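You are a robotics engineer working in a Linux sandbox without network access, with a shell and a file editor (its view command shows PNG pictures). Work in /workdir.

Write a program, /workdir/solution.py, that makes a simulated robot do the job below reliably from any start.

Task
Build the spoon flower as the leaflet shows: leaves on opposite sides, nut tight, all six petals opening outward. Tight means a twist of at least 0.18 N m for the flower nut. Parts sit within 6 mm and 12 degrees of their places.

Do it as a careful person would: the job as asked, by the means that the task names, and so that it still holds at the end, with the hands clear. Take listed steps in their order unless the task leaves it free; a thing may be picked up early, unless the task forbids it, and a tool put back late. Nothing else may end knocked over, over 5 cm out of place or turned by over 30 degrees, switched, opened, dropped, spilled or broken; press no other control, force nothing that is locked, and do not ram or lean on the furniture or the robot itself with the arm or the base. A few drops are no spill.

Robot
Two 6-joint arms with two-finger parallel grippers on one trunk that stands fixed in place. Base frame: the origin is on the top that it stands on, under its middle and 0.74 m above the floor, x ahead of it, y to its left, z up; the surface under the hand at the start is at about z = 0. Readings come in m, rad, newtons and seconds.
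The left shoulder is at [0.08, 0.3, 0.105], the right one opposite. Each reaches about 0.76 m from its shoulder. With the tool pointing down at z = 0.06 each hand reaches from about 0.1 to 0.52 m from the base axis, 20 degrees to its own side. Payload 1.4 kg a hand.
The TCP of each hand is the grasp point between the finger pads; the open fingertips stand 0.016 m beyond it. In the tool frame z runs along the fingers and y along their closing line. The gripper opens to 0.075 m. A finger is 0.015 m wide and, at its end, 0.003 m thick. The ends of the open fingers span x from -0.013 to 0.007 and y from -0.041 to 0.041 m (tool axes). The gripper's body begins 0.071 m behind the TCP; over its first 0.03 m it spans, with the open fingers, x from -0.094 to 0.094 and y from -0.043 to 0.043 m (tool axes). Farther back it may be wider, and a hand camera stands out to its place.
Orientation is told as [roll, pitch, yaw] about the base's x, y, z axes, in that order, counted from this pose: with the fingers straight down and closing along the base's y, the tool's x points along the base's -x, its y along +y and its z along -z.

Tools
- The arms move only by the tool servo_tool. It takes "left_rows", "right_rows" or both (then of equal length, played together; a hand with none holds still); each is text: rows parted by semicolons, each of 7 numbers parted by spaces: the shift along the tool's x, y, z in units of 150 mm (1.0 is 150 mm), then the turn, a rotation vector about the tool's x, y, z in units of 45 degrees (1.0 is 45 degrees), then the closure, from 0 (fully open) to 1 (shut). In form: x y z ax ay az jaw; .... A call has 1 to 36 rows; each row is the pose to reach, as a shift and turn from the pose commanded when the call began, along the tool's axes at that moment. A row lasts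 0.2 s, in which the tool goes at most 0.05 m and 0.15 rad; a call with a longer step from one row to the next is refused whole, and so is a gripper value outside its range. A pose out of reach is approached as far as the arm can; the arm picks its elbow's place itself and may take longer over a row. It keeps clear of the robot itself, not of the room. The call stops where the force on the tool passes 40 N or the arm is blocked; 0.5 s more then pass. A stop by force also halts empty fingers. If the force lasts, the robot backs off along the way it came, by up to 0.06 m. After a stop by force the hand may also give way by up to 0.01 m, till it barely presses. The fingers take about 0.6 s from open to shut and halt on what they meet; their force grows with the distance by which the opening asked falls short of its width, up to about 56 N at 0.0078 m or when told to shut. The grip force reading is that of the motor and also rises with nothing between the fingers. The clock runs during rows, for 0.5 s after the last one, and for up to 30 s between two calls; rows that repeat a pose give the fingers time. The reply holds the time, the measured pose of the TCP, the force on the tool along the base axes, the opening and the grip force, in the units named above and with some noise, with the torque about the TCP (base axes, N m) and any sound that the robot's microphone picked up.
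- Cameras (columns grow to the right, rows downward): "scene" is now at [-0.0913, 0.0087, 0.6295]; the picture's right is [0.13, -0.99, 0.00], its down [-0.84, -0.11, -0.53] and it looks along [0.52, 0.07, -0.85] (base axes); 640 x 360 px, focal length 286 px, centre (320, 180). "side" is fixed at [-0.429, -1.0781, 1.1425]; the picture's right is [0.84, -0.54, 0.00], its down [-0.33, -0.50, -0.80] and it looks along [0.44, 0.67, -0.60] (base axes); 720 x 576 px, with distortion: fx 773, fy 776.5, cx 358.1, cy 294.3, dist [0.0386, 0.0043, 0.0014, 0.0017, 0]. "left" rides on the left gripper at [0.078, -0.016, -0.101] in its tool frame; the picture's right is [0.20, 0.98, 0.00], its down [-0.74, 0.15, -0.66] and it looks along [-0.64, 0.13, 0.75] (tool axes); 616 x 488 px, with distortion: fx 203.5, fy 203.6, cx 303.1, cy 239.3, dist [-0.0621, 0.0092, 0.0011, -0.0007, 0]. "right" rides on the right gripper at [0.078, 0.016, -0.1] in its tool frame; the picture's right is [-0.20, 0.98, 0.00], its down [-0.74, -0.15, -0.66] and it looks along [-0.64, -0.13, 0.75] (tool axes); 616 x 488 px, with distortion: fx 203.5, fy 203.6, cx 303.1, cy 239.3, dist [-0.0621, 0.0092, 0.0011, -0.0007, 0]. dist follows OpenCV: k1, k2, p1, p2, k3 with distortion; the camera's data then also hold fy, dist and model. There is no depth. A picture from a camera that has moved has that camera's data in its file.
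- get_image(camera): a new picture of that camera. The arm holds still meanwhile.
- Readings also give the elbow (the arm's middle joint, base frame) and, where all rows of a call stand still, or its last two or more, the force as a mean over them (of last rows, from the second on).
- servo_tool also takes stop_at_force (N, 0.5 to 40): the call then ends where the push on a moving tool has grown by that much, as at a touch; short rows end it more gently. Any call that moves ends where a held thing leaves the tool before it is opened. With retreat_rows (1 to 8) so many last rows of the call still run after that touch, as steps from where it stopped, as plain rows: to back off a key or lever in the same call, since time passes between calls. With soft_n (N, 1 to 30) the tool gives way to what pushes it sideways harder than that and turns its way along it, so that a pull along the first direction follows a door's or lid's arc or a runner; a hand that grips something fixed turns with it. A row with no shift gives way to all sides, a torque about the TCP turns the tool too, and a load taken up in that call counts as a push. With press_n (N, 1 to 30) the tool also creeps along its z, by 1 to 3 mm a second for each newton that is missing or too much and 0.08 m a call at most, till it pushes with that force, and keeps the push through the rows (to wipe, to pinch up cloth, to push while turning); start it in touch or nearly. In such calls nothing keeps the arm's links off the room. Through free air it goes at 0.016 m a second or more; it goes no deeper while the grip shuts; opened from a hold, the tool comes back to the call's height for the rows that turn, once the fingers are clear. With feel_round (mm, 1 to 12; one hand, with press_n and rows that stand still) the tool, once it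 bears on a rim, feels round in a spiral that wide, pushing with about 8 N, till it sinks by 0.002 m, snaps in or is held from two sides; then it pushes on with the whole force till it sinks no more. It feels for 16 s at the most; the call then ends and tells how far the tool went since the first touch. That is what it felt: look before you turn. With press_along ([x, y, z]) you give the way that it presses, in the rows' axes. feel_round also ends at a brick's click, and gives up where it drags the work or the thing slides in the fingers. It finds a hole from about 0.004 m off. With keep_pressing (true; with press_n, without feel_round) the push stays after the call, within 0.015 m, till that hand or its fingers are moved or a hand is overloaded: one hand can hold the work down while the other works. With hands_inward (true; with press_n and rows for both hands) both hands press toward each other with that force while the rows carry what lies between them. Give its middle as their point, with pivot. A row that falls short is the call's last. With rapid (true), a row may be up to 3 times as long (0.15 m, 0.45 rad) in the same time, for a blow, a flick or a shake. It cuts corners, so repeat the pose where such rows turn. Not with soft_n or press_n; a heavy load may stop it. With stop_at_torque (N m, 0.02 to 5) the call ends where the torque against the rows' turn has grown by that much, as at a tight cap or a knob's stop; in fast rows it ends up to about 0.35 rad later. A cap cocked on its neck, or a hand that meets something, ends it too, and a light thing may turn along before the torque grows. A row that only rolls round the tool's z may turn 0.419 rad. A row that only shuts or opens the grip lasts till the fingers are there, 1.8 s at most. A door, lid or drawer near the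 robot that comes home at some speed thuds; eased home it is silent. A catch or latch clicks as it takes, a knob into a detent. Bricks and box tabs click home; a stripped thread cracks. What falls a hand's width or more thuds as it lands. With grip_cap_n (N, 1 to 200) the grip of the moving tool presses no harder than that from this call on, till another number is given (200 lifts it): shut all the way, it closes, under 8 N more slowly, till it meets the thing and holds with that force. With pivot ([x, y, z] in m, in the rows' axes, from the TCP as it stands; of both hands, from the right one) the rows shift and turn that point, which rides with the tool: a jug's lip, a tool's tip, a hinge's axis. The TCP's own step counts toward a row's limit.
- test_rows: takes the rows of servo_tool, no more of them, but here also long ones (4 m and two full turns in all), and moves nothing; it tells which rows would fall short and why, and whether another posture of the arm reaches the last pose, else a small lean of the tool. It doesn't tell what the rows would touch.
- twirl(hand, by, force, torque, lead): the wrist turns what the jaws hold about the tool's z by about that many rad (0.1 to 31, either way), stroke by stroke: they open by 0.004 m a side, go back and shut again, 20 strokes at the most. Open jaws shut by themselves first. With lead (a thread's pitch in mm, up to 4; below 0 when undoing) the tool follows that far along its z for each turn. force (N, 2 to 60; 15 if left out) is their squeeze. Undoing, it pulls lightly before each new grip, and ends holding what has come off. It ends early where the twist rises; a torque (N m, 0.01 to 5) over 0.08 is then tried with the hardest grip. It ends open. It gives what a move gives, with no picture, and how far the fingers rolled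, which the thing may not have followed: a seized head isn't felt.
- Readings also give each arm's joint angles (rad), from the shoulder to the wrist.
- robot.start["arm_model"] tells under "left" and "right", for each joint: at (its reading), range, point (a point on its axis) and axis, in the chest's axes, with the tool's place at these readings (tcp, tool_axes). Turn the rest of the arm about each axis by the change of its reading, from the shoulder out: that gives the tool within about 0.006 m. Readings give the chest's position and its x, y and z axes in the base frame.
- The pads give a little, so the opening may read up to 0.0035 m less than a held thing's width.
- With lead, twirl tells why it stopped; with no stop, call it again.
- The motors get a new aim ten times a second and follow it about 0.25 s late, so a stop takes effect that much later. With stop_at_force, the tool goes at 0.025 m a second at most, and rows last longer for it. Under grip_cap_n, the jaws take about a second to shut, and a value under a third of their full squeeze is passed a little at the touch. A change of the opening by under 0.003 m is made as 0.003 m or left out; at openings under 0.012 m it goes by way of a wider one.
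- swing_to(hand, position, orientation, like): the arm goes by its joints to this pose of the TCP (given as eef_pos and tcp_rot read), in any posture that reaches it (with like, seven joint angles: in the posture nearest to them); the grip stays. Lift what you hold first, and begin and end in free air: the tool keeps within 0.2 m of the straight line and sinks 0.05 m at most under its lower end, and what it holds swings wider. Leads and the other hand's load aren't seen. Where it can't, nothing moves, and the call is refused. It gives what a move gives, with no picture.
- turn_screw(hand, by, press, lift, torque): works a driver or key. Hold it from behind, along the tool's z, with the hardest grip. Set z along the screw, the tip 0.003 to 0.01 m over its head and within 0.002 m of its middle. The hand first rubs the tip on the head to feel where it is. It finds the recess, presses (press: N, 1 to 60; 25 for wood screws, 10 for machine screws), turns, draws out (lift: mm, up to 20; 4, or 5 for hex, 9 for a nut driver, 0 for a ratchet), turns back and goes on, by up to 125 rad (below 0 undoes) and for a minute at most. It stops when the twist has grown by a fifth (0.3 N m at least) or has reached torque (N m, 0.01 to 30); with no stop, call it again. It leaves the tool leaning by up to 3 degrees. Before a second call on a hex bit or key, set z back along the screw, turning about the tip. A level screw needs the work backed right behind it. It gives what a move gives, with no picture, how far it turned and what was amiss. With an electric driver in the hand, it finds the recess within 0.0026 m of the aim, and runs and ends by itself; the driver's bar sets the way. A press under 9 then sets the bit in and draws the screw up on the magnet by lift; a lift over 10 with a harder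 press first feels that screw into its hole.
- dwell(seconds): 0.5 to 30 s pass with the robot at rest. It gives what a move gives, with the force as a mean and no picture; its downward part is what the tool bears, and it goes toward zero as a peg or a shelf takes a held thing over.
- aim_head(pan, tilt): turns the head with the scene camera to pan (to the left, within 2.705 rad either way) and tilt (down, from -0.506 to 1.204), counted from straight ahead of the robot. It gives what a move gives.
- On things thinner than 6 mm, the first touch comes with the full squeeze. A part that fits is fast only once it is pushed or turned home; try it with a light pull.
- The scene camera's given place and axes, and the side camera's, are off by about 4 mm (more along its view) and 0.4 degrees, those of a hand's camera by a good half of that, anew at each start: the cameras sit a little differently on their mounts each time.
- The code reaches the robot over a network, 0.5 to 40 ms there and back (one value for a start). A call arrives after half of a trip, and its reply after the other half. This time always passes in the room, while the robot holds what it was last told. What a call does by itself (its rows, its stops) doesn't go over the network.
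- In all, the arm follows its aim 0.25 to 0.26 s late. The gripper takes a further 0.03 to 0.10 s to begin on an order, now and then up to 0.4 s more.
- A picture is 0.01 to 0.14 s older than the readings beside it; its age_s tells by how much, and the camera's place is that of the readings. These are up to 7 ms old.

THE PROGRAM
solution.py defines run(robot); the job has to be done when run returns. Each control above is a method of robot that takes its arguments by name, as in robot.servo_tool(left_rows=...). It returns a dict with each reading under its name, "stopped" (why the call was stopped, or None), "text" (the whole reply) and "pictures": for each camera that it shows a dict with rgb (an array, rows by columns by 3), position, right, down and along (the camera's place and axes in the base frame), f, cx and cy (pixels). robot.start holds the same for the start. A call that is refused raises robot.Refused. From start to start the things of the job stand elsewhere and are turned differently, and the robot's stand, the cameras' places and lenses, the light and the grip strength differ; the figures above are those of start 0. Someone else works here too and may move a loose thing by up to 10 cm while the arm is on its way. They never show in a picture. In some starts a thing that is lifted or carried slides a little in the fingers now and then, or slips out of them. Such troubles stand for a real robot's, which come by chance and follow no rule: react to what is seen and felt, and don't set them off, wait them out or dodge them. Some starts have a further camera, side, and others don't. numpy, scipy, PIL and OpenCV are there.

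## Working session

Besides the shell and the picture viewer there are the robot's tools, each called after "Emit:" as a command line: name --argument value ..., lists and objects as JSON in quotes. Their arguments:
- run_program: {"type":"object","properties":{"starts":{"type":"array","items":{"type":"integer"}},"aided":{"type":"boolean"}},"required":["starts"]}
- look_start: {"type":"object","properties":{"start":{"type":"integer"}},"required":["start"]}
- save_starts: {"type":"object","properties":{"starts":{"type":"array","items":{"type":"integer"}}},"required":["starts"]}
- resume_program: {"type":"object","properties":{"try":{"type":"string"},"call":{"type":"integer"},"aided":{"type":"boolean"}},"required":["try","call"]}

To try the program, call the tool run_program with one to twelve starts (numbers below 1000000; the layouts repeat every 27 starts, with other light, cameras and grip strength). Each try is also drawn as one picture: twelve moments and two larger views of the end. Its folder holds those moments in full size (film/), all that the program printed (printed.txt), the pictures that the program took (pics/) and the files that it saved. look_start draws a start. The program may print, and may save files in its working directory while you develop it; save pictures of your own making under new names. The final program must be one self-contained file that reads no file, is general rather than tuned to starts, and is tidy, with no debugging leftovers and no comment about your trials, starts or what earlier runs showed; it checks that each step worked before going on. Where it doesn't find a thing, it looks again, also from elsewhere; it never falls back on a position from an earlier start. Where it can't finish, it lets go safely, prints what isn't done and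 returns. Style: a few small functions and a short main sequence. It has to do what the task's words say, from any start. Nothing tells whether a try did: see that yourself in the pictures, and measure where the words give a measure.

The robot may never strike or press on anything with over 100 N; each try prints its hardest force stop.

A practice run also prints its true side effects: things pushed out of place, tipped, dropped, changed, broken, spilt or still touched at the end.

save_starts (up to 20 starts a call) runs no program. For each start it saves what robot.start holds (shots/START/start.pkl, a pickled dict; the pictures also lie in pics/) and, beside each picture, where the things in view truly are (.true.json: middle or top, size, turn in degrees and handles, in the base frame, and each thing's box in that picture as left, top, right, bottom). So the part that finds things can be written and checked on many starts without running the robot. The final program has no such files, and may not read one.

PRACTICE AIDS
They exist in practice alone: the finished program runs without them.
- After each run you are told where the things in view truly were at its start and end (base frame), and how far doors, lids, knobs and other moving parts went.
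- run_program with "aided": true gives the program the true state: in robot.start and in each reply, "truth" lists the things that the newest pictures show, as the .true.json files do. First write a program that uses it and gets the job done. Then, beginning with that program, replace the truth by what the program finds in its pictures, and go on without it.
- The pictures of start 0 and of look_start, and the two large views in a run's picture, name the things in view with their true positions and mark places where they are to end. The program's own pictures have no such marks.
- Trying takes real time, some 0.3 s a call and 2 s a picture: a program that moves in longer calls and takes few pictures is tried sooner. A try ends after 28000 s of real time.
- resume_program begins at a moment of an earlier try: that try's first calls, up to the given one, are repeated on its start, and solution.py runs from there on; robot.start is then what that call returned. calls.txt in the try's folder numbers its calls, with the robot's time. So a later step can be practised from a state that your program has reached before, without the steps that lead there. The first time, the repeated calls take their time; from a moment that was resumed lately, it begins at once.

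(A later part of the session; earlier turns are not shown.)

```bash
cd /workdir; cat src/l_mount.py src/m_main.py; cat dev2.py x1.py build.py
```

```text
# ---------------------------------------------------------------- mounting parts

STEM_TOP, SOCKET_TOP = 189 * MM, 170 * MM
TURNS = {"sleeve": 18, "leaf": 1, "holder": 6, "disc": 18, "nut": 18, "petal": 1}    # in how many ways each part fits
NUT_RUN, STROKE = 7 * MM, 90 * DEG     # how far the nut runs down the thread, and how far one stroke turns it
TWEAKS = (shift(*np.r_[np.zeros((1, 3)), ring(1.2 * MM, 0, 6), ring(2 * MM, 0, 4, 0.5)].T)
          @ turn("z", np.array([0, 4, -4, 8, -8, 12, -12, 2, -2, 6, -6]) * DEG))
NUT_TILT = 30 * DEG                    # of the hand that turns it
TWIST = 0.25                           # N m; 0.18 counts as tight


def at_height(world, T, height):
    """The same poses at that height over the stand's foot."""
    return shift(z=world.stand.T[2, 3] + height - T[..., 2, 3]) @ T


def rim_of(world, kind, seat):
    """The pose in which a part first meets the stem or its socket."""
    return at_height(world, seat, SOCKET_TOP if kind == "petal" else STEM_TOP)


def release_gap(kind, width):
    return width + (SPARE / 2 if kind == "petal" else SPARE)


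def room_to_mount(world, space, kind, seats, poses, width):
    """The clearance with which the hand can bring the part to each seat in each grasp, and let go."""
    low = at_height(world, seats, np.maximum(seats[:, 2, 3] - world.stand.T[2, 3], 0.145))[:, None]
    above, gap = shift(z=12 * MM) @ rim_of(world, kind, seats)[:, None], release_gap(kind, width)
    stations = [(low @ poses, gap), (above @ poses, width)] + [(low @ poses @ shift(z=-back), gap) for back in (LIFT / 3, LIFT)]
    return room_along(space, stations)


def wishes_for(world, kind, seats):
    """The families of grasps in which a part can be mounted on one of these seats."""
    space = world.space(world.left, alone=True)
    wishes = [choice.rated(room_to_mount(world, space, kind, seats, choice.poses, choice.width).max(0), 1.5 * MM)
              for choice in grasps(kind)]
    return [wanted for wanted in wishes if len(wanted.poses)]


def choose_sides(world):
    """Takes another pair of the stem's flats for the leaves if the arm cannot bring them to the leaflet's pair."""
    def merit(angle):
        seats = world.seat(LEAF) @ turn("z", np.array([[angle], [angle + np.pi]]))
        return min(4 * MM, *[max([from_above("leaf", 20, wanted).best for wanted in wishes_for(world, "leaf", seat)] + [-1])
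                             for seat in seats])

    world.stand.T = world.stand.T @ turn("z", max([0, 60 * DEG, -60 * DEG], key=merit))


def register(world, view, spot, screens):
    """Shifts the view so that it shows the flower around that spot where it is known to be."""
    stand = world.stand
    piece = stand.shape.near(apply(inv(stand.T), spot)[0], 0.05)
    T, met = max((fit(piece, stand.T, [view], [2 * MM] * 3 + [1e-5] * 3, reaches + (3, 2, 2, 1.5), screens, loose=1e-5)
                  for reaches in ((), (8,))), key=lambda each: each[1].mean())
    view.T = stand.T @ inv(T) @ view.T
    return met.mean()


def lookout_posts(world, part, spot):
    """Poses of the right hand from which it sees, across the left camera's view, the spot where the part is to go in."""
    space, posts = world.space(world.right), []
    eyes = [(world.left.pose @ world.left.mount())[:3, 3]]
    for _ in range(2 if part.kind == "petal" else 1):
        T = viewpoint(space, spot, eyes, (0, 0.85), 8 * MM if part.kind == "petal" else 0.03)[1]
        if T is not None:
            posts.append(T)
            eyes.append((T @ world.right.mount())[:3, 3])
    return posts


def measure(world, part, posts):
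    """Finds the held part's pose against the flower in the same pictures, and from it how the hand holds it."""
    left, right = world.arms
    views = [world.look(left)]
    for post in posts:
        with contextlib.suppress(Blocked):
            if norm(right.pose - post) > 0.1:
                world.follow(right, right.joints(post))
            views.append(world.look(right))
    posts.reverse()
    pad, T, hand = left.pose @ PAD, left.pose @ part.hold, (hand_solids(left.gap), left.pose)
    seen = [register(world, view, T[:3, 3], [hand, (part.shape.solids, T)]) for view in views]
    options = dict(screens=[hand, (world.stand.shape.solids, world.stand.T)], loose=0.25 * MM, frame=pad)
    fine, turns = (5, 4, 3, 2, 2, 1.5, 1.5), np.array([0.01, 2 if part.kind == "petal" else 0.01, 0.01]) * DEG
    T, met = fit(part.shape, T, views, np.r_[[2 * MM] * 3, turns], fine, **options)
    if met.mean() < 0.55:       # it may have slid or swung between the pads
        spread = np.r_[4 * MM, 2 * MM, 4 * MM, turns + [0, 4 * DEG, 0]]
        slid = best_fit(part.shape, swung(T, pad, (-24, -13, -6, 0, 6, 13, 24)), views, spread, (12, 7) + fine, **options)
        T, met = slid if slid[1].mean() > met.mean() + 0.04 else (T, met)
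    if max(seen) < 0.3 or met.mean() < 0.3:
        raise Failed(f"the {part.kind} and the flower are not seen where they should be")
    if part.kind == "petal":    # what counts is where its tang is
        T = fit(part.shape.near(0, 22 * MM), T, views, [MM] * 3 + [1e-4] * 3, fine[-4:], options["screens"], 0.1 * MM)[0]
    change, part.hold = untwist(inv(T) @ left.pose @ part.hold), inv(left.pose) @ T
    if norm(change[3:]) > 9 * DEG:
        raise Failed(f"the {part.kind} has swung in the grip")
    return T


def enter(world, part, seat):
    """Lines the held part up over the stem or its socket, by sight, and starts it in."""
    def hand(height):
        return shift(z=height * MM) @ aim @ inv(part.hold)

    arm = world.left
    aim = rim = rim_of(world, part.kind, seat)
    arm.settle(hand(10))
    posts = lookout_posts(world, part, rim[:3, 3] + [0, 0, 5 * MM])
    measure(world, part, posts)
    for offset in np.r_[np.zeros((2, 3)), ring(1.3 * MM, 0, 4), ring(2 * MM, 0, 4, np.pi / 4)]:
        aim = rim @ shift(*offset)
        for _ in range(4):
            arm.settle(hand(4), 0.4 * MM, 4)
            if norm((measure(world, part, posts) - aim)[:2, 3]) < 0.8 * MM:
                break
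        arm.glide(hand(4), hand(-1.5), 1.1 * MM)
        arm.press(hand(-1.5), aim[:3, 3], 1.5)
        x, y, z = (measure(world, part, posts) - rim)[:3, 3]
        if z < -2.3 * MM and np.hypot(x, y) < 3 * MM:
            return
        arm.glide(arm.pose, shift(z=6 * MM - z) @ arm.pose, 3 * MM)
    raise Failed(f"the {part.kind} does not go in")


def lower(world, part, seat):
    """Takes the started part down as far as the hand has room. Where it catches, it is pressed, then shifted and twisted."""
    def hand(height):
        return shift(z=height) @ way[count - 1] @ tweak @ inv(part.hold)

    def left():
        return (arm.pose - hand(0))[2, 3]

    arm, gap = world.left, release_gap(part.kind, part.width)
    way = shift(z=np.arange((arm.pose @ part.hold - seat)[2, 3].clip(0), -1.5 * MM, -0.5 * MM)) @ seat
    poses = way @ inv(part.hold)
    room = room_along(world.space(arm, alone=True), [(poses, gap), (poses @ BACK, gap)])
    count = max(1, np.logical_and.accumulate((room > 2 * MM) | (way[:, 2, 3] > 0.145)).sum())
    world.make_room(arm, np.r_[poses[:count], poses[:count] @ BACK])
    for number, tweak in enumerate(TWEAKS):
        if number:
            arm.glide(arm.pose, hand(left() + 3 * MM), 2 * MM)
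        before = np.inf
        while 2.5 * MM < left() < before - 1.5 * MM:
            before = left()
            arm.glide(hand(before), hand(max(before - 7 * MM, 0)), 1.5 * MM)
            if left() > max(before - 3 * MM, 2.5 * MM):
                arm.press(hand(left() - MM), (arm.pose @ part.hold)[:3, 3], 2)
        if left() < 4.5 * MM:
            return
    raise Failed(f"the {part.kind} sticks")


def confirm(world, step, seat):
    """Looks whether the part of a step sits at that seat, if in doubt again from elsewhere, and notes what is seen."""
    kind, stand, views = STEPS[step][0], world.stand, []
    shape, middle = SHAPES[kind], apply(seat, SHAPES[kind].middle)[0]
    for _ in range(2):
        world.record(step, seat)
        fresh = look_closer(world, middle, 2, (0.15, 0.75), 0.035, views)
        world.record(step, None)
        for view in fresh:
            register(world, view, middle, [(shape.solids, seat)])
        views += fresh
        T, met = search(shape, seat, views, [0.5 * MM, 0.5 * MM, MM, 2 * DEG, 2 * DEG, 5 * DEG], (5, 5, 4, 3, 2, 2, 1.5),
                        [(stand.shape.solids, stand.T)])
        if met.mean() > 0.4 and norm((T - seat)[:3, 3]) < 3.5 * MM:
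            world.record(step, T if kind == "petal" else seat @ turn("z", heading((inv(seat) @ T)[:3, 0])))
            return True
    return False


def bring(world, part, seats):
    """Takes the held part, from above and from outside, over the seat that suits the hand best, and returns that seat."""
    arm, kind, grasp = world.left, part.kind, inv(part.hold)
    space = world.space(arm, alone=True)
    room = room_to_mount(world, space, kind, seats, grasp, part.width)[:, 0]
    if room.max() < -1.5 * MM:
        raise Failed(f"the {kind} cannot be mounted as the hand holds it")
    seat = seats[(np.minimum(room, 5 * MM) - abs(arm.joints(seats @ grasp)[:, 4:]).sum(1) * MM).argmax()]
    way = rim_of(world, kind, seat) @ shift(*np.linspace([0, 0, 12], [18 * (kind == "petal"), 0, 36], 7).T * MM) @ grasp
    way = way[:max(1, np.logical_and.accumulate(room_along(space, [(way, part.width)]) > 1.5 * MM).sum())]
    world.make_room(arm, way)
    world.move(arm, way[-1])
    arm.glide(way[-1], way[0], 5 * MM)
    return seat


def mount(world, step):
    """Fetches the part of a step and puts it on the flower."""
    kind, arm = STEPS[step][0], world.left
    seats = world.seat(step) @ turn("z", np.arange(TURNS[kind]) * 2 * np.pi / TURNS[kind])
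    part = fetch(world, kind, wishes_for(world, kind, seats))
    for attempt in range(3):
        if attempt or kind == "petal":
            inspect(world, part)
        seat = bring(world, part, seats)
        try:
            enter(world, part, seat)
            lower(world, part, seat)
            break
        except Failed:
            rise = (rim_of(world, kind, seat) - arm.pose @ part.hold)[2, 3] + 20 * MM
            arm.glide(arm.pose, shift(z=max(rise, 10 * MM)) @ arm.pose, 3 * MM)
            check_hold(arm, part)
            if attempt == 2:
                raise
    pose = arm.pose
    world.parts.remove(part)
    arm.grip(release_gap(kind, part.width))
    arm.glide(pose, pose @ BACK, 5 * MM)
    if not confirm(world, step, seat):
        raise Failed(f"the {kind} is not in its place")


def firm_stroke(arm, path, force):
    """Turns the nut in small steps, the first ones with open fingers, and returns the greatest twist that it met.
    That shows in how much more the last joint lags behind its command than in free air."""
    lags, most = [], 0
    with contextlib.suppress(Failed):
        for q in path:
            if len(lags) == 4:
                arm.grip(0, force)
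            arm.send([q] * 3)
            lags.append(abs(q[5] - arm.q[5]))
            if len(lags) > 5:
                most = max(most, (np.mean(lags[-2:]) - np.mean(lags[1:4])) * STIFFNESS[5] / np.cos(NUT_TILT))
            if most > TWIST:
                break
    return most


def tighten(world):
    """Runs the nut down with a light grip, stroke by stroke, and then twists it tight with a firmer one."""
    def hand(angle, sunk):
        return seat @ shift(z=-sunk) @ turn("z", start - angle) @ shift(z=19 * MM) @ pointing(0, NUT_TILT) @ inv(PAD)

    def swing(angle):
        reached = wrap(heading(hand(0, 0)[:3, 1]) - heading(arm.pose[:3, 1]))
        arm.wiggle(arm.joints(hand(np.linspace(reached, angle, 12), sunk)), fade=0)

    arm, seat, gap = world.left, world.seat(NUT), grasps("nut")[0].width + SPARE
    start = heading(apply(inv(seat), SHOULDER["left"])[0]) + np.pi + STROKE / 2
    world.open(arm, gap)
    world.park(world.right)
    world.move(arm, hand(STROKE / 2, 0) @ BACK)
    arm.glide(hand(STROKE / 2, 0) @ BACK, hand(STROKE / 2, 0), 4 * MM)
    snug, twist_met, force = False, 0, 30
    for stroke in range(45):
        sunk = min(stroke * 0.3 * MM, NUT_RUN - MM)
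        swing(0)
        arm.settle(hand(0, sunk), 1.2 * MM)
        angles = np.linspace(0, STROKE, 31)[1:]
        path = arm.joints(hand(angles, sunk + MM * angles / STROKE))
        if snug:
            twist_met = firm_stroke(arm, path, force)
            snug, force = twist_met > 0.1, force + 7 * (twist_met > 0.1)
        else:
            arm.grip(0, 20)
            try:
                arm.send(path[1::2], stop_at_torque=0.11)
            except Failed:
                snug = True
        arm.grip(gap)
        if twist_met > 0.9 * TWIST:
            break
    swing(STROKE / 2)
    arm.glide(hand(STROKE / 2, sunk), hand(STROKE / 2, sunk) @ BACK, 5 * MM)
    world.tight = twist_met > 0.9 * TWIST and confirm(world, NUT, shift(z=-NUT_RUN) @ seat)
    holder = world.stand.T @ world.built[HOLDER]
    if not world.tight:
        world.record(NUT, seat)
        raise Failed("the nut has not come tight on its seat")
    if not confirm(world, HOLDER, holder):
        world.record(HOLDER, holder)
# ---------------------------------------------------------------- the job

def review(world, steps):
    """Looks which of these steps are done."""
    for step in steps:
        confirm(world, step, world.stand.T @ world.built[step] if step in world.built else world.seat(step))


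def free_hands(world):
    """Sets down what the hands still hold and draws them back."""
    for arm in world.arms:
        part = world.held(arm)
        if part and arm.gap < 1.2 * MM:
            world.parts.remove(part)
        elif part:
            put_away(world, arm)
    for arm in world.arms:
        world.park(arm)


def build(world):
    """Takes the steps that are left, in the leaflet's order."""
    if LEAF not in world.built:
        choose_sides(world)
    for part in world.parts[len(FIXTURES):]:
        if ease(world, part, later=True) < min(ease(world, part) - MM, -2 * MM):    # the flower would shut it off
            relocate(world, part, world.left, grasps(part.kind)[0])
    for step in range(len(STEPS)):
        if step not in world.built:
            mount(world, step)
        if step == NUT and not world.tight:
            tighten(world)
    review(world, range(NUT + 1, len(STEPS) - 1))


def run(robot):
    world = World(robot)
    wake(world)
    for attempt in range(10):
        try:
            free_hands(world)
            survey(world)
            review(world, world.to_do()[:attempt > 0])
            build(world)
        except (Failed, robot.Refused) as trouble:
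            print(f"Trouble: {trouble}.")
        if not world.to_do():
            break
    with contextlib.suppress(Failed, robot.Refused):
        free_hands(world)
    undone = [f"{STEPS[step][0]} (step {step + 1})" for step in world.to_do()] + ["tightening the nut"] * (not world.tight)
    print("Not done: " + ", ".join(undone) if undone else "The flower is built.")
"""dev harness, appended to the program for aided runs"""
import sys,pickle,os,time,traceback; sys.path.insert(0,'/workdir')
np.set_printoptions(precision=2,suppress=True,linewidth=200)
NAME={'stem sleeve':'sleeve','spoon leaf':'leaf','petal holder':'holder','centre disc':'disc','flower nut':'nut','spoon petal':'petal','flower stand':'stand','stem parts board':'stem board','petal board':'petal board'}
REC=[];TRUTH={};T0=time.time();LOG=open('log.txt','w',buffering=1); NCALL=[0]; WORLD=[]; LAST={}; U6=np.array([MM]*3+[DEG]*3); FITS=[]
def log(*a): print(f'{time.time()-T0:5.0f} c{NCALL[0]} v{len(REC)}',*a,file=LOG)
class Spy:
    def __init__(s,r): s.r=r
    def __getattr__(s,k):
        f=getattr(s.r,k)
        if not callable(f) or k=='Refused': return f
        def g(**a):
            NCALL[0]+=1; r=f(**a); LAST[k]=r
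            if k=='get_image':
                s.truth=r.get('truth',[])
                for t in s.truth: TRUTH[t['name'],tuple(t['centre'])]=dict(t,n=len(REC))
            elif r.get('stopped') or any('out of reach' in key for key in r):
                log('STOP',k,r.get('stopped'),{key:r[key] for key in r if 'reach' in key or 'force' in key or 'torque' in key},[x.q/DEG for x in WORLD[0].arms] if WORLD else '')
                pickle.dump((a,{key:r[key] for key in r if key!='pictures'},[x.command for x in WORLD[0].arms] if WORLD else None),open(f'stop{NCALL[0]}.pkl','wb'))
            return r
        return g
_init=View.__init__
def _hook(s,p,a,b):
    _init(s,p,a,b); s.n=len(REC); REC.append(1)
    pickle.dump((dict(p,rgb=cv2.imencode('.png',p['rgb'])[1]),a and (a.side,a.play.copy(),a.gap),b,a and a.errors,WORLD and state(WORLD[0],False)),open(f'view{s.n}.pkl','wb'))
View.__init__=_hook
_winit=World.__init__
def _whook(s,robot): _winit(s,Spy(robot)); WORLD[:]=[s]
World.__init__=_whook
def safe(f,*a,**k):
    try: f and f(*a,**k)
    except Exception as e: log('hook error',repr(e),traceback.extract_tb(e.__traceback__)[-1].lineno)
def around(name,before=None,after=None):
    g=globals()[name]
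    def h(*a,**k):
        t=time.time(); safe(before,*a,**k)
        try: r=g(*a,**k)
        except Failed as e:
            if not hasattr(e,'told'): e.told=1; log('FAILED in',name,e,[f.name for f in traceback.extract_tb(e.__traceback__)][1:],fits(),np.array(LAST.get('lag',[])))
            raise
        safe(after,r,time.time()-t,*a,**k); return r
    globals()[name]=h
def after(name,f): around(name,None,f)
def state(w,full=True): return dict(errors=[a.errors for a in w.arms],end=w.end,clutter=w.clutter if full else None,parts=[(p.kind,p.T,p.score,p.arm and p.arm.side,p.hold,p.width) for p in w.parts],built=dict(w.built),tight=w.tight,truth=list(TRUTH.values()) if full else getattr(w.robot,'truth',None) if 'truth' in w.robot.__dict__ else None,views=len(REC),q=[a.q for a in w.arms],gap=[a.gap for a in w.arms],play=[a.play for a in w.arms],jaw=[a.jaw for a in w.arms],bias=[a.bias for a in w.arms],call=NCALL[0])
def dump(name): pickle.dump(state(WORLD[0]),open(f'{name}.pkl','wb'))
def restore(robot,file,AT=0):
    S=pickle.load(open(file,'rb')); w=World(robot); w.end=S['end']; w.limits[1,1]=w.end+0.045; w.clutter=S['clutter']; w.tight=S['tight']; w.parts=[]
    for a,e,j,b,p in zip(w.arms,S['errors'],S['jaw'],S['bias'],S['play']): a.errors,a.jaw,a.bias,a.play=e,j,b,p
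    for k,T,s,side,hold,width in S['parts']:
        p=Part(k,T,s); p.arm,p.hold,p.width=side and getattr(w,side),hold,width; w.parts.append(p)
    w.stand=w.parts[0]
    for k,T in S['built'].items(): w.record(k,w.stand.T@T)
    NCALL[0]+=AT or S['call']; return w
def tr(kind,p):
    T=[t for t in TRUTH.values() if NAME.get(t['name'])==kind]; new=[t for t in T if t['n']>=len(REC)-1 and norm(p-t['centre'])<0.03]
    return min(new or T,key=lambda t:norm(p-t['centre']),default=dict(centre=[0,0,0],yaw=0,tilt=0))
def offset(w): return (apply(w.stand.T,[0,0,0.0945])[0]-tr('stand',w.stand.T[:3,3])['centre'])
def versus(kind,T):
    m=apply(T,SHAPES[kind].points); m=apply(T,SHAPES[kind].middle)[0]; t=tr(kind,m)
    return f"true-seen {(t['centre']-m+offset(WORLD[0]))/MM} yaw {t['yaw']}/{heading(T[:3,0])/DEG:.0f} tilt {t['tilt']}/{np.arccos(T[2,2].clip(-1,1))/DEG:.1f}"
def report(w):
    off=np.mean([(p.middle-tr(p.kind,p.middle)['centre'])*[1,1,0] for p in w.parts[:3]],0); out=[]
    for p in w.parts[3:]:
        t=tr(p.kind,p.middle); out.append(f"{p.kind[:2]}{p.score*100:.0f}/{norm(p.middle-off-t['centre'])/MM:.0f}/{np.arccos(p.T[2,2].clip(-1,1))/DEG-t['tilt']:.0f}")
    return f"stand {w.stand.T[:3,3]/MM} yaw {heading(w.stand.T[:3,0])/DEG:.0f} "+' '.join(out)
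def fits(n=8):
    s=' '.join(f'{x*100:.0f}' for x in FITS[-n:]); FITS.clear(); return '['+s+']'
def tilt(T): return round(float(np.arccos(-T[2,2].clip(-1,1))/DEG))
after('fit',lambda r,*a,**k:FITS.append(r[1].mean()))
after('look_closer',lambda r,t,w,p,*a:log('   closer',' '.join(f'{v.n}{v.arm.side[0]}{norm(v.eye-p):.2f}' for v in r),round(t)))
after('find_fixtures',lambda r,t,*a:log('   fixtures',round(t)))
after('find_parts',lambda r,t,w,v,k,*a:log('   found',k,np.array([p.score for p in w.loose(k)]),round(t)))
after('survey',lambda r,t,w:(log('SURVEY',report(w),round(t)),dump(f'survey{len(w.built)}')))
around('mount',lambda w,s:(dump(f'mount{s}'),log('MOUNT',s,STEPS[s][0])),lambda r,t,*a:log('  mounted',round(t)))
around('tighten',lambda w:(dump('tighten'),log('TIGHTEN')),lambda r,t,*a:log('  tight',round(t)))
around('take',lambda w,a,p,c:log('  take',a.side,p.kind,p.middle/MM,'tilt',tilt(p.T@c.poses[0]),'rel',tilt(c.poses[0]),'merit',round(c.best/MM,1)))
def _before_close(w,a,p,pose,width): FITS.clear(); LAST['T']=p.T
around('close_on',_before_close,lambda r,t,w,a,p,pose,width:log('   closed',fits(),'gap',round(a.gap/MM,1),'moved',untwist(inv(LAST['T'])@a.pose@p.hold)/U6,'miss',(p.hold@pose)[:3,3]/MM))
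around('put',lambda w,a,place:log('  put',a.side,place[:3,3]/MM))
around('hand_over',lambda *a:(dump(f'over{len(WORLD[0].built)}'),log('  hand over')))
after('meeting',lambda r,t,*a:log('   meeting',r[0][:3,3]/MM,'rel',tilt(r[1]),round(t)))
after('better_place',lambda r,t,*a:log('  better place',r[0].side,round(t)))
around('enter',lambda w,p,seat:(dump(f'enter{len(w.built)}'),LAST.update(seat=seat),log('  enter',w.left.q/DEG)))
def _before_measure(w,p,posts): FITS.clear(); LAST['hold']=p.hold
around('measure',_before_measure,lambda T,t,w,p,posts:log('   measure',fits(),'off',untwist(inv(rim_of(w,p.kind,LAST['seat']))@T)/U6,'hold',(untwist(inv(PAD)@p.hold@inv(LAST['hold'])@PAD)/U6).round(1),versus(p.kind,T)))
around('lower',lambda *a:LAST.pop('lag',0),lambda r,t,w,p,seat:log('  lowered',untwist(inv(seat)@w.left.pose@p.hold)/U6,np.array(LAST.pop('lag',[]))))
around('confirm',lambda *a:FITS.clear(),lambda r,t,w,s,seat:log('  confirm',s,r,fits(),untwist(inv(seat)@w.stand.T@w.built[s])/U6 if r else '',versus(STEPS[s][0],seat)))
around('inspect',lambda w,p:(FITS.clear(),LAST.update(hold=p.hold)),lambda r,t,w,p:log('  inspect',fits(9),'hold',(untwist(inv(PAD)@p.hold@inv(LAST['hold'])@PAD)/U6).round(1),versus(p.kind,w.left.pose@p.hold),round(t)))
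def _put_after(r,t,w,a,place): pass
for _n in 'put_away','free_hands','review','fetch': around(_n)
_glide,_press=Arm.glide,Arm.press
def _ghook(s,start,end,*a,**k):
    _glide(s,start,end,*a,**k)
    if sys._getframe(1).f_code.co_name in('lower',): LAST.setdefault('lag',[]).append(round((s.pose-end)[2,3]/MM,1))
def _phook(s,T,point,force):
    _press(s,T,point,force); log('     press',force,((s.pose-T)[:3,3]/MM).round(1))
Arm.glide,Arm.press=_ghook,_phook
def add_missing(w,kind,file):
    """dev: add parts that the survey missed from the truth"""
    S=pickle.load(open(file,'rb')); st=[t for t in S['truth'] if t['name']=='flower stand'][0]; off=(w.stand.T[:3,3]-st['centre'])*[1,1,0]+[0,0,1.5*MM]; known=[apply(T,SHAPES[k].middle)[0] for k,T,*_ in S['parts'] if k==kind]
    for t in S['truth']:
        if NAME.get(t['name'])==kind and all(norm(k-t['centre'])>0.015 for k in known):
            known.append(np.array(t['centre'])); w.parts.append(Part(kind,shift(*(t['centre']+off))@turn('z',t['yaw']*DEG)@turn('y',t['tilt']*DEG)@shift(*-SHAPES[kind].middle))); log('added',t['centre'])
            w.clutter=w.clutter[cKDTree(apply(w.parts[-1].T,SHAPES[kind].skin)[:,:2]).query(w.clutter[:,:2])[0]>0.015]
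_send=Arm.send
def _shook(s,path,**k):
    _send(s,path,**k)
    if sys._getframe(1).f_code.co_name=='firm_stroke': LAST.setdefault('j6',[]).append(f"{abs(path[-1][5]-s.q[5])/DEG:.1f}/{s.reply[s.side+'_wrist_torque'][2]*100:.0f}")
Arm.send=_shook
after('firm_stroke',lambda r,t,a,p,f:log('   firm',f,round(r,3),' '.join(LAST.pop('j6',[]))))
def _exam(r,t,votes,kind,place,earlier=(),rounds=1):
    if rounds>1: log('     near',kind,round(r.score,2),'err',round(norm(r.middle-tr(kind,r.middle)['centre'])/MM))
after('examine',_exam)
after('tour',lambda r,t,*a:log('   tour',len(r),round(t)))
around('bring')
LIMIT,TROUBLES=3600,[]
_survey=survey
def survey(world):
    _survey(world); kinds=[STEPS[s][0] for s in world.to_do()]
    for kind in set(kinds):
        if len(world.loose(kind))<kinds.count(kind): log('MISSING',kind,kinds.count(kind)-len(world.loose(kind)))
class Stop(BaseException): pass
_free=free_hands
def free_hands(world):
    TROUBLES.append(1)
    if len(TROUBLES)>4: raise Stop()
    _free(world)
_mount=mount
def mount(world,step):
    if time.time()-T0>LIMIT: raise Stop()
    _mount(world,step)
_run=run
def run(robot):
    try: _run(robot)
    except Stop: print('dev stop')
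    except Exception: log(traceback.format_exc()); print('CRASH')
    dump('end'); log('END',sorted(WORLD[0].built),WORLD[0].tight,'cpu',round(time.process_time()))
import glob,sys
def text(extra=''):
    return '\n\n'.join(open(f).read() for f in sorted(glob.glob('/workdir/src/*.py')))+extra
if __name__=='__main__':
    extra=''.join('\n\n'+open(f).read() for f in sys.argv[1:])
    open('/workdir/solution.py','w').write(text(extra))
```

```bash
cd /workdir; ls runs | tail -8; grep -vE "closer|press|measure" runs/050_start13/log.txt | cut -c1-200 | head -150
```

```text
047_start25
048_start25
049_start25
050_start1
050_start13
050_start25
050_start8
050_start9
   63 c68 v23    tour 22 57
   78 c68 v23    fixtures 15
  136 c102 v34    tour 11 40
  170 c108 v36      near holder 0.53 err 2
  170 c108 v36    found holder [0.53] 30
  222 c118 v38      near petal 0.58 err 1
  222 c118 v38    found petal [0.72 0.7  0.66 0.63 0.63 0.58] 53
  232 c118 v38    found leaf [0.81 0.79] 10
  240 c118 v38    found sleeve [0.79 0.76 0.71] 8
  242 c118 v38    found disc [0.72] 2
  247 c118 v38    found nut [0.82] 5
  283 c135 v42 SURVEY stand [358.59  95.88  -0.07] yaw -94 ho53/1/0 pe72/1/1 pe70/1/0 pe66/1/1 pe63/1/1 pe63/2/0 pe58/1/0 le81/1/-0 le79/2/-0 sl79/2/0 sl76/2/0 sl71/1/0 di72/1/0 nu82/1/0 278
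  290 c135 v42   better place right 2
  290 c135 v42   take right disc [491.95  72.08   4.  ] tilt 40 rel 40 merit -7.6
  308 c153 v43    closed [72 71] gap 30.6 moved [-0.91 -0.04  0.09 -0.07  0.09  0.28] miss [ 0.46 -0.   -0.3 ]
  310 c154 v43   put right [232.25  17.69   0.  ]
  321 c163 v43 MOUNT 0 sleeve
  322 c163 v43   take left sleeve [ 318.65 -175.06   28.6 ] tilt 45 rel 45 merit 11.6
  338 c181 v44    closed [70 70] gap 15.3 moved [-0.84 -0.36  0.1  -0.06 -0.14  2.59] miss [ 1.48 -0.    0.51]
  342 c184 v44   enter [-37.1   -8.    94.29  49.94  -8.38  -8.36]
  434 c258 v56   lowered [-1.01  0.91 54.24  0.04 -0.03  0.19] [1.7 1.4 1.4 1.7 2.3 1.9 2.4 0.8 1.7 2.7 3.5 2.5 1.6 2.4 4.3 2.4 4.3 4.3 3.8 1.8 4.  6.9 4.6 5.5 3.5]
  444 c266 v58   confirm 0 True [62 61 63 61 61 62 63 62] [-0.    0.    0.    0.    0.    3.47] true-seen [ 0.  -1.  -0.5] yaw -120.0/46 tilt 0/0.0
  444 c266 v58   mounted 123
  444 c266 v58 MOUNT 1 leaf
  445 c266 v58   better place right 1
  445 c266 v58   take right leaf [131.35  37.27  11.86] tilt 12 rel 25 merit 5.3
  459 c283 v59    closed [69 69] gap 17.4 moved [-0.79 -1.01 -0.2  -0.22 -0.04 -0.13] miss [-0.09 -0.    1.1 ]
  460 c284 v59   put right [159.93  34.6    3.08]
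  469 c291 v59   take left leaf [120.06  55.08  11.55] tilt 16 rel 30 merit 8.8
  484 c307 v60    closed [53 76] gap 17.4 moved [ 1.3   1.88  0.88  0.17  0.15 -0.34] miss [0.29 0.   0.97]
  489 c310 v60   enter [-30.07   8.49  75.45  72.17  15.66  30.18]
  564 c372 v76   lowered [ 0.24  0.42 48.6  -0.02  0.01 -0.08] [-1.5 -0.7 -1.   0.2 -0.4  0.6  0.8 -0.2  1.2  0.9  2.2  0.6]
  574 c381 v78   confirm 1 True [62 62 62 62 62 62 62 62] [0.   0.   0.   0.   0.   4.26] true-seen [ 2.87 -1.5  -1.56] yaw -90.0/-94 tilt 4/0.0
  574 c381 v78   mounted 130
  574 c381 v78 MOUNT 2 sleeve
  575 c381 v78   take left sleeve [186.02 -60.01  18.65] tilt 45 rel 45 merit 11.6
  588 c395 v79    closed [68 68] gap 15.3 moved [ 0.07 -0.5   0.12 -0.08 -0.02  5.78] miss [0.79 0.   0.42]
  592 c398 v79   enter [-31.8   -8.18  95.48  49.7    6.42   7.03]
  692 c475 v91   lowered [ 0.81  0.83  6.27  0.28 -0.25  0.08] [1.3 3.  1.3 1.5 0.7 1.8 2.7 2.2 0.5 2.3 2.4 1.8 3.7 3.7 2.3 4.9 3.7 3.8 5.4 4.1 3.1 4.1 5.7 4.  4.4]
  703 c484 v93   confirm 2 True [72 70 70 68 68 71 68 70] [0.   0.   0.   0.   0.   4.35] true-seen [0.  0.  0.5] yaw -37.0/66 tilt 2/0.0
  703 c484 v93   mounted 129
  703 c484 v93 MOUNT 3 leaf
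  704 c484 v93   better place left 1
  704 c484 v93   take left leaf [354.05 -76.57  23.71] tilt 37 rel 50 merit -3.9
  722 c502 v94    closed [74 74] gap 17.4 moved [-0.44 -0.76 -0.35  0.02 -0.14 -0.1 ] miss [ 0.53  0.   -0.14]
  723 c503 v94   put left [118.19 -97.03   3.08]
  731 c511 v94   take left leaf [159.13 -81.73  11.55] tilt 43 rel 25 merit 6.8
  744 c528 v95    closed [51 61] gap 17.4 moved [-1.21 -0.61  0.06  0.03 -0.01 -0.6 ] miss [0.53 0.   0.62]
  749 c532 v95   enter [-31.62  13.19  68.19  78.69  12.6   30.12]
  795 c567 v101   lowered [ 0.34  0.13  4.75 -0.07 -0.11 -0.08] [-0.7  0.7  0.8 -0.4  2.5  1.7  0.7  0.5  0.4  2.2  2.5  0.9  1.4]
  807 c577 v103   confirm 3 True [67 67 68 50 67 68 67 67] [0.   0.   0.   0.   0.   4.06] true-seen [-2.87  1.5  -1.56] yaw 90.0/86 tilt 3/0.0
  807 c577 v103   mounted 104
  807 c577 v103 MOUNT 4 sleeve
  808 c577 v103   take left sleeve [442.37 -28.88  28.52] tilt 45 rel 45 merit 11.6
  826 c597 v104    closed [68 68] gap 15.6 moved [-0.83  0.14  0.62 -0.08 -0.13 -3.09] miss [-0.96 -0.   -0.31]
  830 c600 v104   enter [-34.41  -8.68  95.65  48.86  -1.05  -0.55]
  886 c649 v116   lowered [ 0.29 -0.38  1.04  0.25  0.14  0.04] [-0.   0.8  2.7  1.9  2.2  1.   2.   2.   1.9  1.6  2.2  1.7  2.3]
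  896 c658 v118   confirm 4 True [71 60 72 71 72 71 72 69] [ 0.    0.    0.    0.    0.   13.16] true-seen [ 0.   0.  -0.5] yaw -44.0/-94 tilt 2/0.0
  896 c658 v118   mounted 88
  896 c658 v118 MOUNT 5 holder
  896 c658 v118   take left holder [ 476.81 -117.27   19.25] tilt 40 rel 40 merit 11.2
  910 c677 v119    closed [53 53] gap 48.0 moved [-0.03  0.53  0.27 -0.21 -0.04 -0.32] miss [ 0.82 -0.    1.59]
  915 c681 v119   enter [-26.91   0.6   86.54  61.54  21.96  30.01]
 1188 c903 v191   lowered [ 0.31 -1.18  1.15 -0.05 -0.03 -0.1 ] [ 0.2 -0.   0.6  2.4  1.4  2.2]
 1202 c915 v193   confirm 5 True [59 59 57 59 60 58 59 59] [-0.    0.    0.    0.    0.    0.69] true-seen [ 0.    0.   -0.65] yaw -93.0/-34 tilt 1/0.0
 1202 c915 v193   mounted 306
 1202 c915 v193 MOUNT 6 disc
 1202 c915 v193   take left disc [232.42  19.35   4.  ] tilt 25 rel 25 merit 7.9
 1215 c929 v194    closed [71 73] gap 30.0 moved [ 0.37  0.15  0.26 -0.18  0.02 -0.26] miss [ 0.87 -0.    0.51]
 1219 c933 v194   enter [-34.67  10.85  71.87  73.39  -0.99  -0.42]
 1248 c954 v200   lowered [ 0.07  0.04  0.74 -0.05 -0.16 -0.06] [ 0.7 -0.   2.1]
 1261 c964 v202   confirm 6 True [57 59 62 60 59 58 57 58] [ 0.   -0.    0.    0.    0.   -8.52] true-seen [ 0.   0.  -0.5] yaw 21.0/26 tilt 1/0.0
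 1261 c964 v202   mounted 59
 1261 c964 v202 MOUNT 7 nut
 1261 c964 v202   take left nut [ 159.41 -126.52   13.43] tilt 30 rel 30 merit 12.0
 1280 c979 v203    closed [87 87] gap 24.6 moved [-0.3   0.26  0.13 -0.    0.03  1.88] miss [-0.09 -0.   -0.25]
 1284 c982 v203   enter [-33.31   6.91  75.29  69.59   1.73   3.97]
 1339 c1022 v215   lowered [ 0.08  0.06  0.91  0.06  0.16 -0.02] [2.6]
 1348 c1030 v217   confirm 7 True [79 78 77 77 80 77 79 77] [ 0.    0.    0.    0.    0.   -1.12] true-seen [ 0.   0.  -0.5] yaw 52.0/166 tilt 0/0.0
 1348 c1030 v217   mounted 87
 1348 c1030 v217 TIGHTEN
 1649 c1191 v217    firm 30 0.281 0.6/6 0.7/7 0.6/3 0.8/2 1.4/17 1.7/18 1.7/19 1.7/27 1.9/27 2.3/29
 1660 c1200 v219   confirm 7 True [72 70 73 73 72 73 72 71] [0.   0.   0.   0.   0.   1.45] true-seen [ 0.   0.  -0.5] yaw 27.0/-94 tilt 0/0.0
 1671 c1208 v221   confirm 5 True [54 54 53 53 54 54 54 54] [ 0.   -0.    0.    0.    0.   -4.12] true-seen [ 0.    0.   -0.65] yaw -98.0/-34 tilt 0/0.0
 1671 c1208 v221   tight 323
 1671 c1208 v221 MOUNT 8 petal
 1671 c1208 v221   take left petal [139.3  139.82   3.04] tilt 4 rel 60 merit 10.2
 1683 c1222 v222    closed [59 59] gap 34.2 moved [ 0.4   0.23  0.54  0.35 -0.05 -0.14] miss [0.52 0.   0.23]
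 1707 c1236 v226   inspect [54 53 48 52 53 45 54 55 55] hold [-0.3  0.3 -1.7  3.9 -0.3  0. ] true-seen [ 0.91 -0.25 -1.88] yaw -56.0/-56 tilt 33/33.4 23
 1709 c1237 v226 STOP servo_tool None {'left_contact_force': [-0.8, 0.6, -4.0], 'left_wrist_torque': [-0.05, -0.11, 0.0], 'left_finger_force': 56.8, 'left hand out of reach, approached as far as the a
 1710 c1238 v226 FAILED in bring the left arm stopped: out of reach ['bring', 'move', 'follow', 'travel', '_shook', 'send'] [] []
 1710 c1238 v226   put left [242.03 101.83  -0.43]
 1778 c1314 v248    tour 22 54
 1789 c1314 v248    fixtures 11
 1842 c1351 v259    tour 11 45
 1876 c1359 v261      near petal 0.59 err 4
 1888 c1366 v263      near petal 0.66 err 2
 1901 c1374 v265      near petal 0.6 err 2
 1918 c1383 v267      near petal 0.48 err 1
 1931 c1391 v269      near petal 0.34 err 419
 1941 c1398 v270      near petal 0.38 err 248
 1952 c1403 v271      near petal 0.3 err 214
 1952 c1403 v271    found petal [0.72 0.67 0.66 0.6  0.59 0.48] 106
 1989 c1421 v275 SURVEY stand [358.97  95.6   -0.12] yaw -96 pe72/1/1 pe67/1/2 pe66/1/0 pe60/1/0 pe59/1/0 pe48/2/2 267
 2017 c1436 v279   confirm 8 False [24 23 23 24 23 23 23 24]  true-seen [  83.69   92.1  -192.41] yaw -88.0/-39 tilt 58/0.0
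 2018 c1436 v279 MOUNT 8 petal
 2019 c1436 v279   take left petal [225.07  62.52   2.99] tilt 2 rel 60 merit 11.8
 2037 c1451 v280    closed [58 59] gap 34.2 moved [ 0.11  1.2   0.24  0.62 -0.01 -0.25] miss [0.7  0.   0.45]
 2061 c1465 v284   inspect [56 55 44 55 53 56 55 53 54] hold [ 0.4 -1.  -2.2  0.1  1.  -1. ] true-seen [ 2.82 -1.34  0.18] yaw 6.0/6 tilt 54/54.1 22
 2066 c1467 v284   enter [-33.24 -12.18 107.88  23.75   4.05   3.12]
 2123 c1502 v293   lowered [-0.04 -0.28  0.88 -0.   -0.09  0.08] [1.8 2.7 2.3]
 2138 c1515 v295   confirm 8 True [65 65 64 64 65 65 65 65] [ 0.11  0.26 -0.52 -1.55  3.45 -0.28] true-seen [ 2.69 -0.9  -2.41] yaw -37.0/-39 tilt 4/0.0
 2138 c1515 v295   mounted 120
 2138 c1515 v295 MOUNT 9 petal
 2139 c1515 v295   take right petal [196.16 143.77   3.15] tilt 44 rel 102 merit 11.9
 2156 c1529 v296    closed [63 63] gap 5.1 moved [ 0.1  -0.57  0.3   0.13 -0.15 -0.15] miss [1.3  0.   0.39]
 2158 c1530 v296   hand over
 2158 c1530 v296    meeting [229.97  -9.95 230.  ] rel 67 0
 2185 c1547 v297    closed [52 65] gap 6.3 moved [ 1.04  0.48 -2.39 -0.71 -0.1  -1.44] miss [-0.38  0.    1.62]
 2217 c1566 v301   inspect [62 64 62 64 62 64 51 63 64] hold [-1.1  0.  -0.7  5.3  0.7 -1.6] true-seen [ 1.13 -0.82 -1.28] yaw 47.0/45 tilt 39/37.8 31
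 2223 c1569 v301   enter [-19.55 -30.22 121.43  24.99   2.91 -38.36]
 2280 c1599 v310   lowered [ 0.09  0.37  0.22 -0.01 -0.02  0.02] [1.3 1.7]
 2295 c1609 v312   confirm 9 True [57 55 58 57 57 58 56 54] [ 0.53 -0.   -0.75  0.16  3.07  2.66] true-seen [-0.45  1.97 -2.41] yaw 83.0/81 tilt 4/0.0
 2295 c1609 v312   mounted 157
 2295 c1609 v312 MOUNT 10 petal
 2298 c1609 v312   better place left 2
 2298 c1609 v312   take left petal [493.09 340.68  11.37] tilt 10 rel 40 merit 6.5
 2315 c1625 v313    closed [59 60] gap 34.2 moved [-0.68  0.62 -0.42  0.09  0.08  0.36] miss [1.18 0.   1.42]
 2316 c1626 v313   put left [190.12  -3.71   0.38]
 2329 c1633 v313   take right petal [208.82  35.81   3.16] tilt 14 rel 72 merit 8.5
 2346 c1648 v314    closed [53 63] gap 5.4 moved [-1.34  0.66 -3.08  0.59 -0.11 -0.37] miss [1.39 0.   0.6 ]
 2348 c1649 v314   hand over
 2348 c1649 v314    meeting [134.7  -72.07  54.93] rel 45 0
 2377 c1665 v315    closed [68 68] gap 6.3 moved [ 1.25 -1.07 -2.77 -1.71 -0.46 -3.81] miss [ 0.34 -0.   -0.43]
 2404 c1681 v319   inspect [64 64 64 63 63 64 63 64 63] hold [-2.  -0.2  1.3 -3.1  0.4  0.9] true-seen [ 2.1  -1.02 -0.81] yaw -115.0/-116 tilt 74/74.5 25
 2409 c1683 v319   enter [-58.87  -5.54  89.52  62.64 -27.68  26.4 ]
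 2544 c1742 v335   lowered [ 0.16 -0.04 -0.13  0.2   0.   -0.03] [-0.   1.3]
 2564 c1750 v336   confirm 10 True [37 26 46 40 34 35 32 34] [ 0.26 -0.32 -0.23  3.81  1.16  9.11] true-seen [-2.24 -1.07 -2.41] yaw -157.0/-159 tilt 4/0.0
 2564 c1750 v336   mounted 269
 2564 c1750 v336 MOUNT 11 petal
 2566 c1750 v336   better place left 1
 2566 c1750 v336   take left petal [482.87 219.22  13.11] tilt 26 rel 84 merit 6.9
 2584 c1768 v337    closed [73 73] gap 5.1 moved [ 0.26 -0.11  0.79  0.27  0.04 -0.14] miss [-0.55  0.    0.49]
 2586 c1769 v337   put left [184.56  74.06   0.38]
 2600 c1777 v337   take left petal [170.02  33.76   3.16] tilt 2 rel 60 merit 11.4
 2610 c1789 v338    closed [41 56] gap 34.2 moved [-0.14  2.15 -1.   -0.57 -0.33  0.57] miss [-0.12  0.    1.84]
 2631 c1803 v342   inspect [57 57 57 56 50 52 58 57 47] hold [ 0.8  0.4 -0.7 -0.7  1.4  0.1] true-seen [ 0.97 -0.47 -2.49] yaw -32.0/-32 tilt 39/39.8 20
 2640 c1808 v342   enter [-47.56   3.25  88.32  55.4  -54.78 -50.98]
 2716 c1868 v363   lowered [ 0.34  1.09 -1.08  0.25 -0.34  0.17] [4.1 0.4]
 2728 c1878 v365   confirm 11 True [64 64 65 64 65 64 64 64] [-0.23  0.45 -0.24 -0.57  3.99  1.06] true-seen [ 1.24  2.07 -2.41] yaw 22.0/21 tilt 4/0.0
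```

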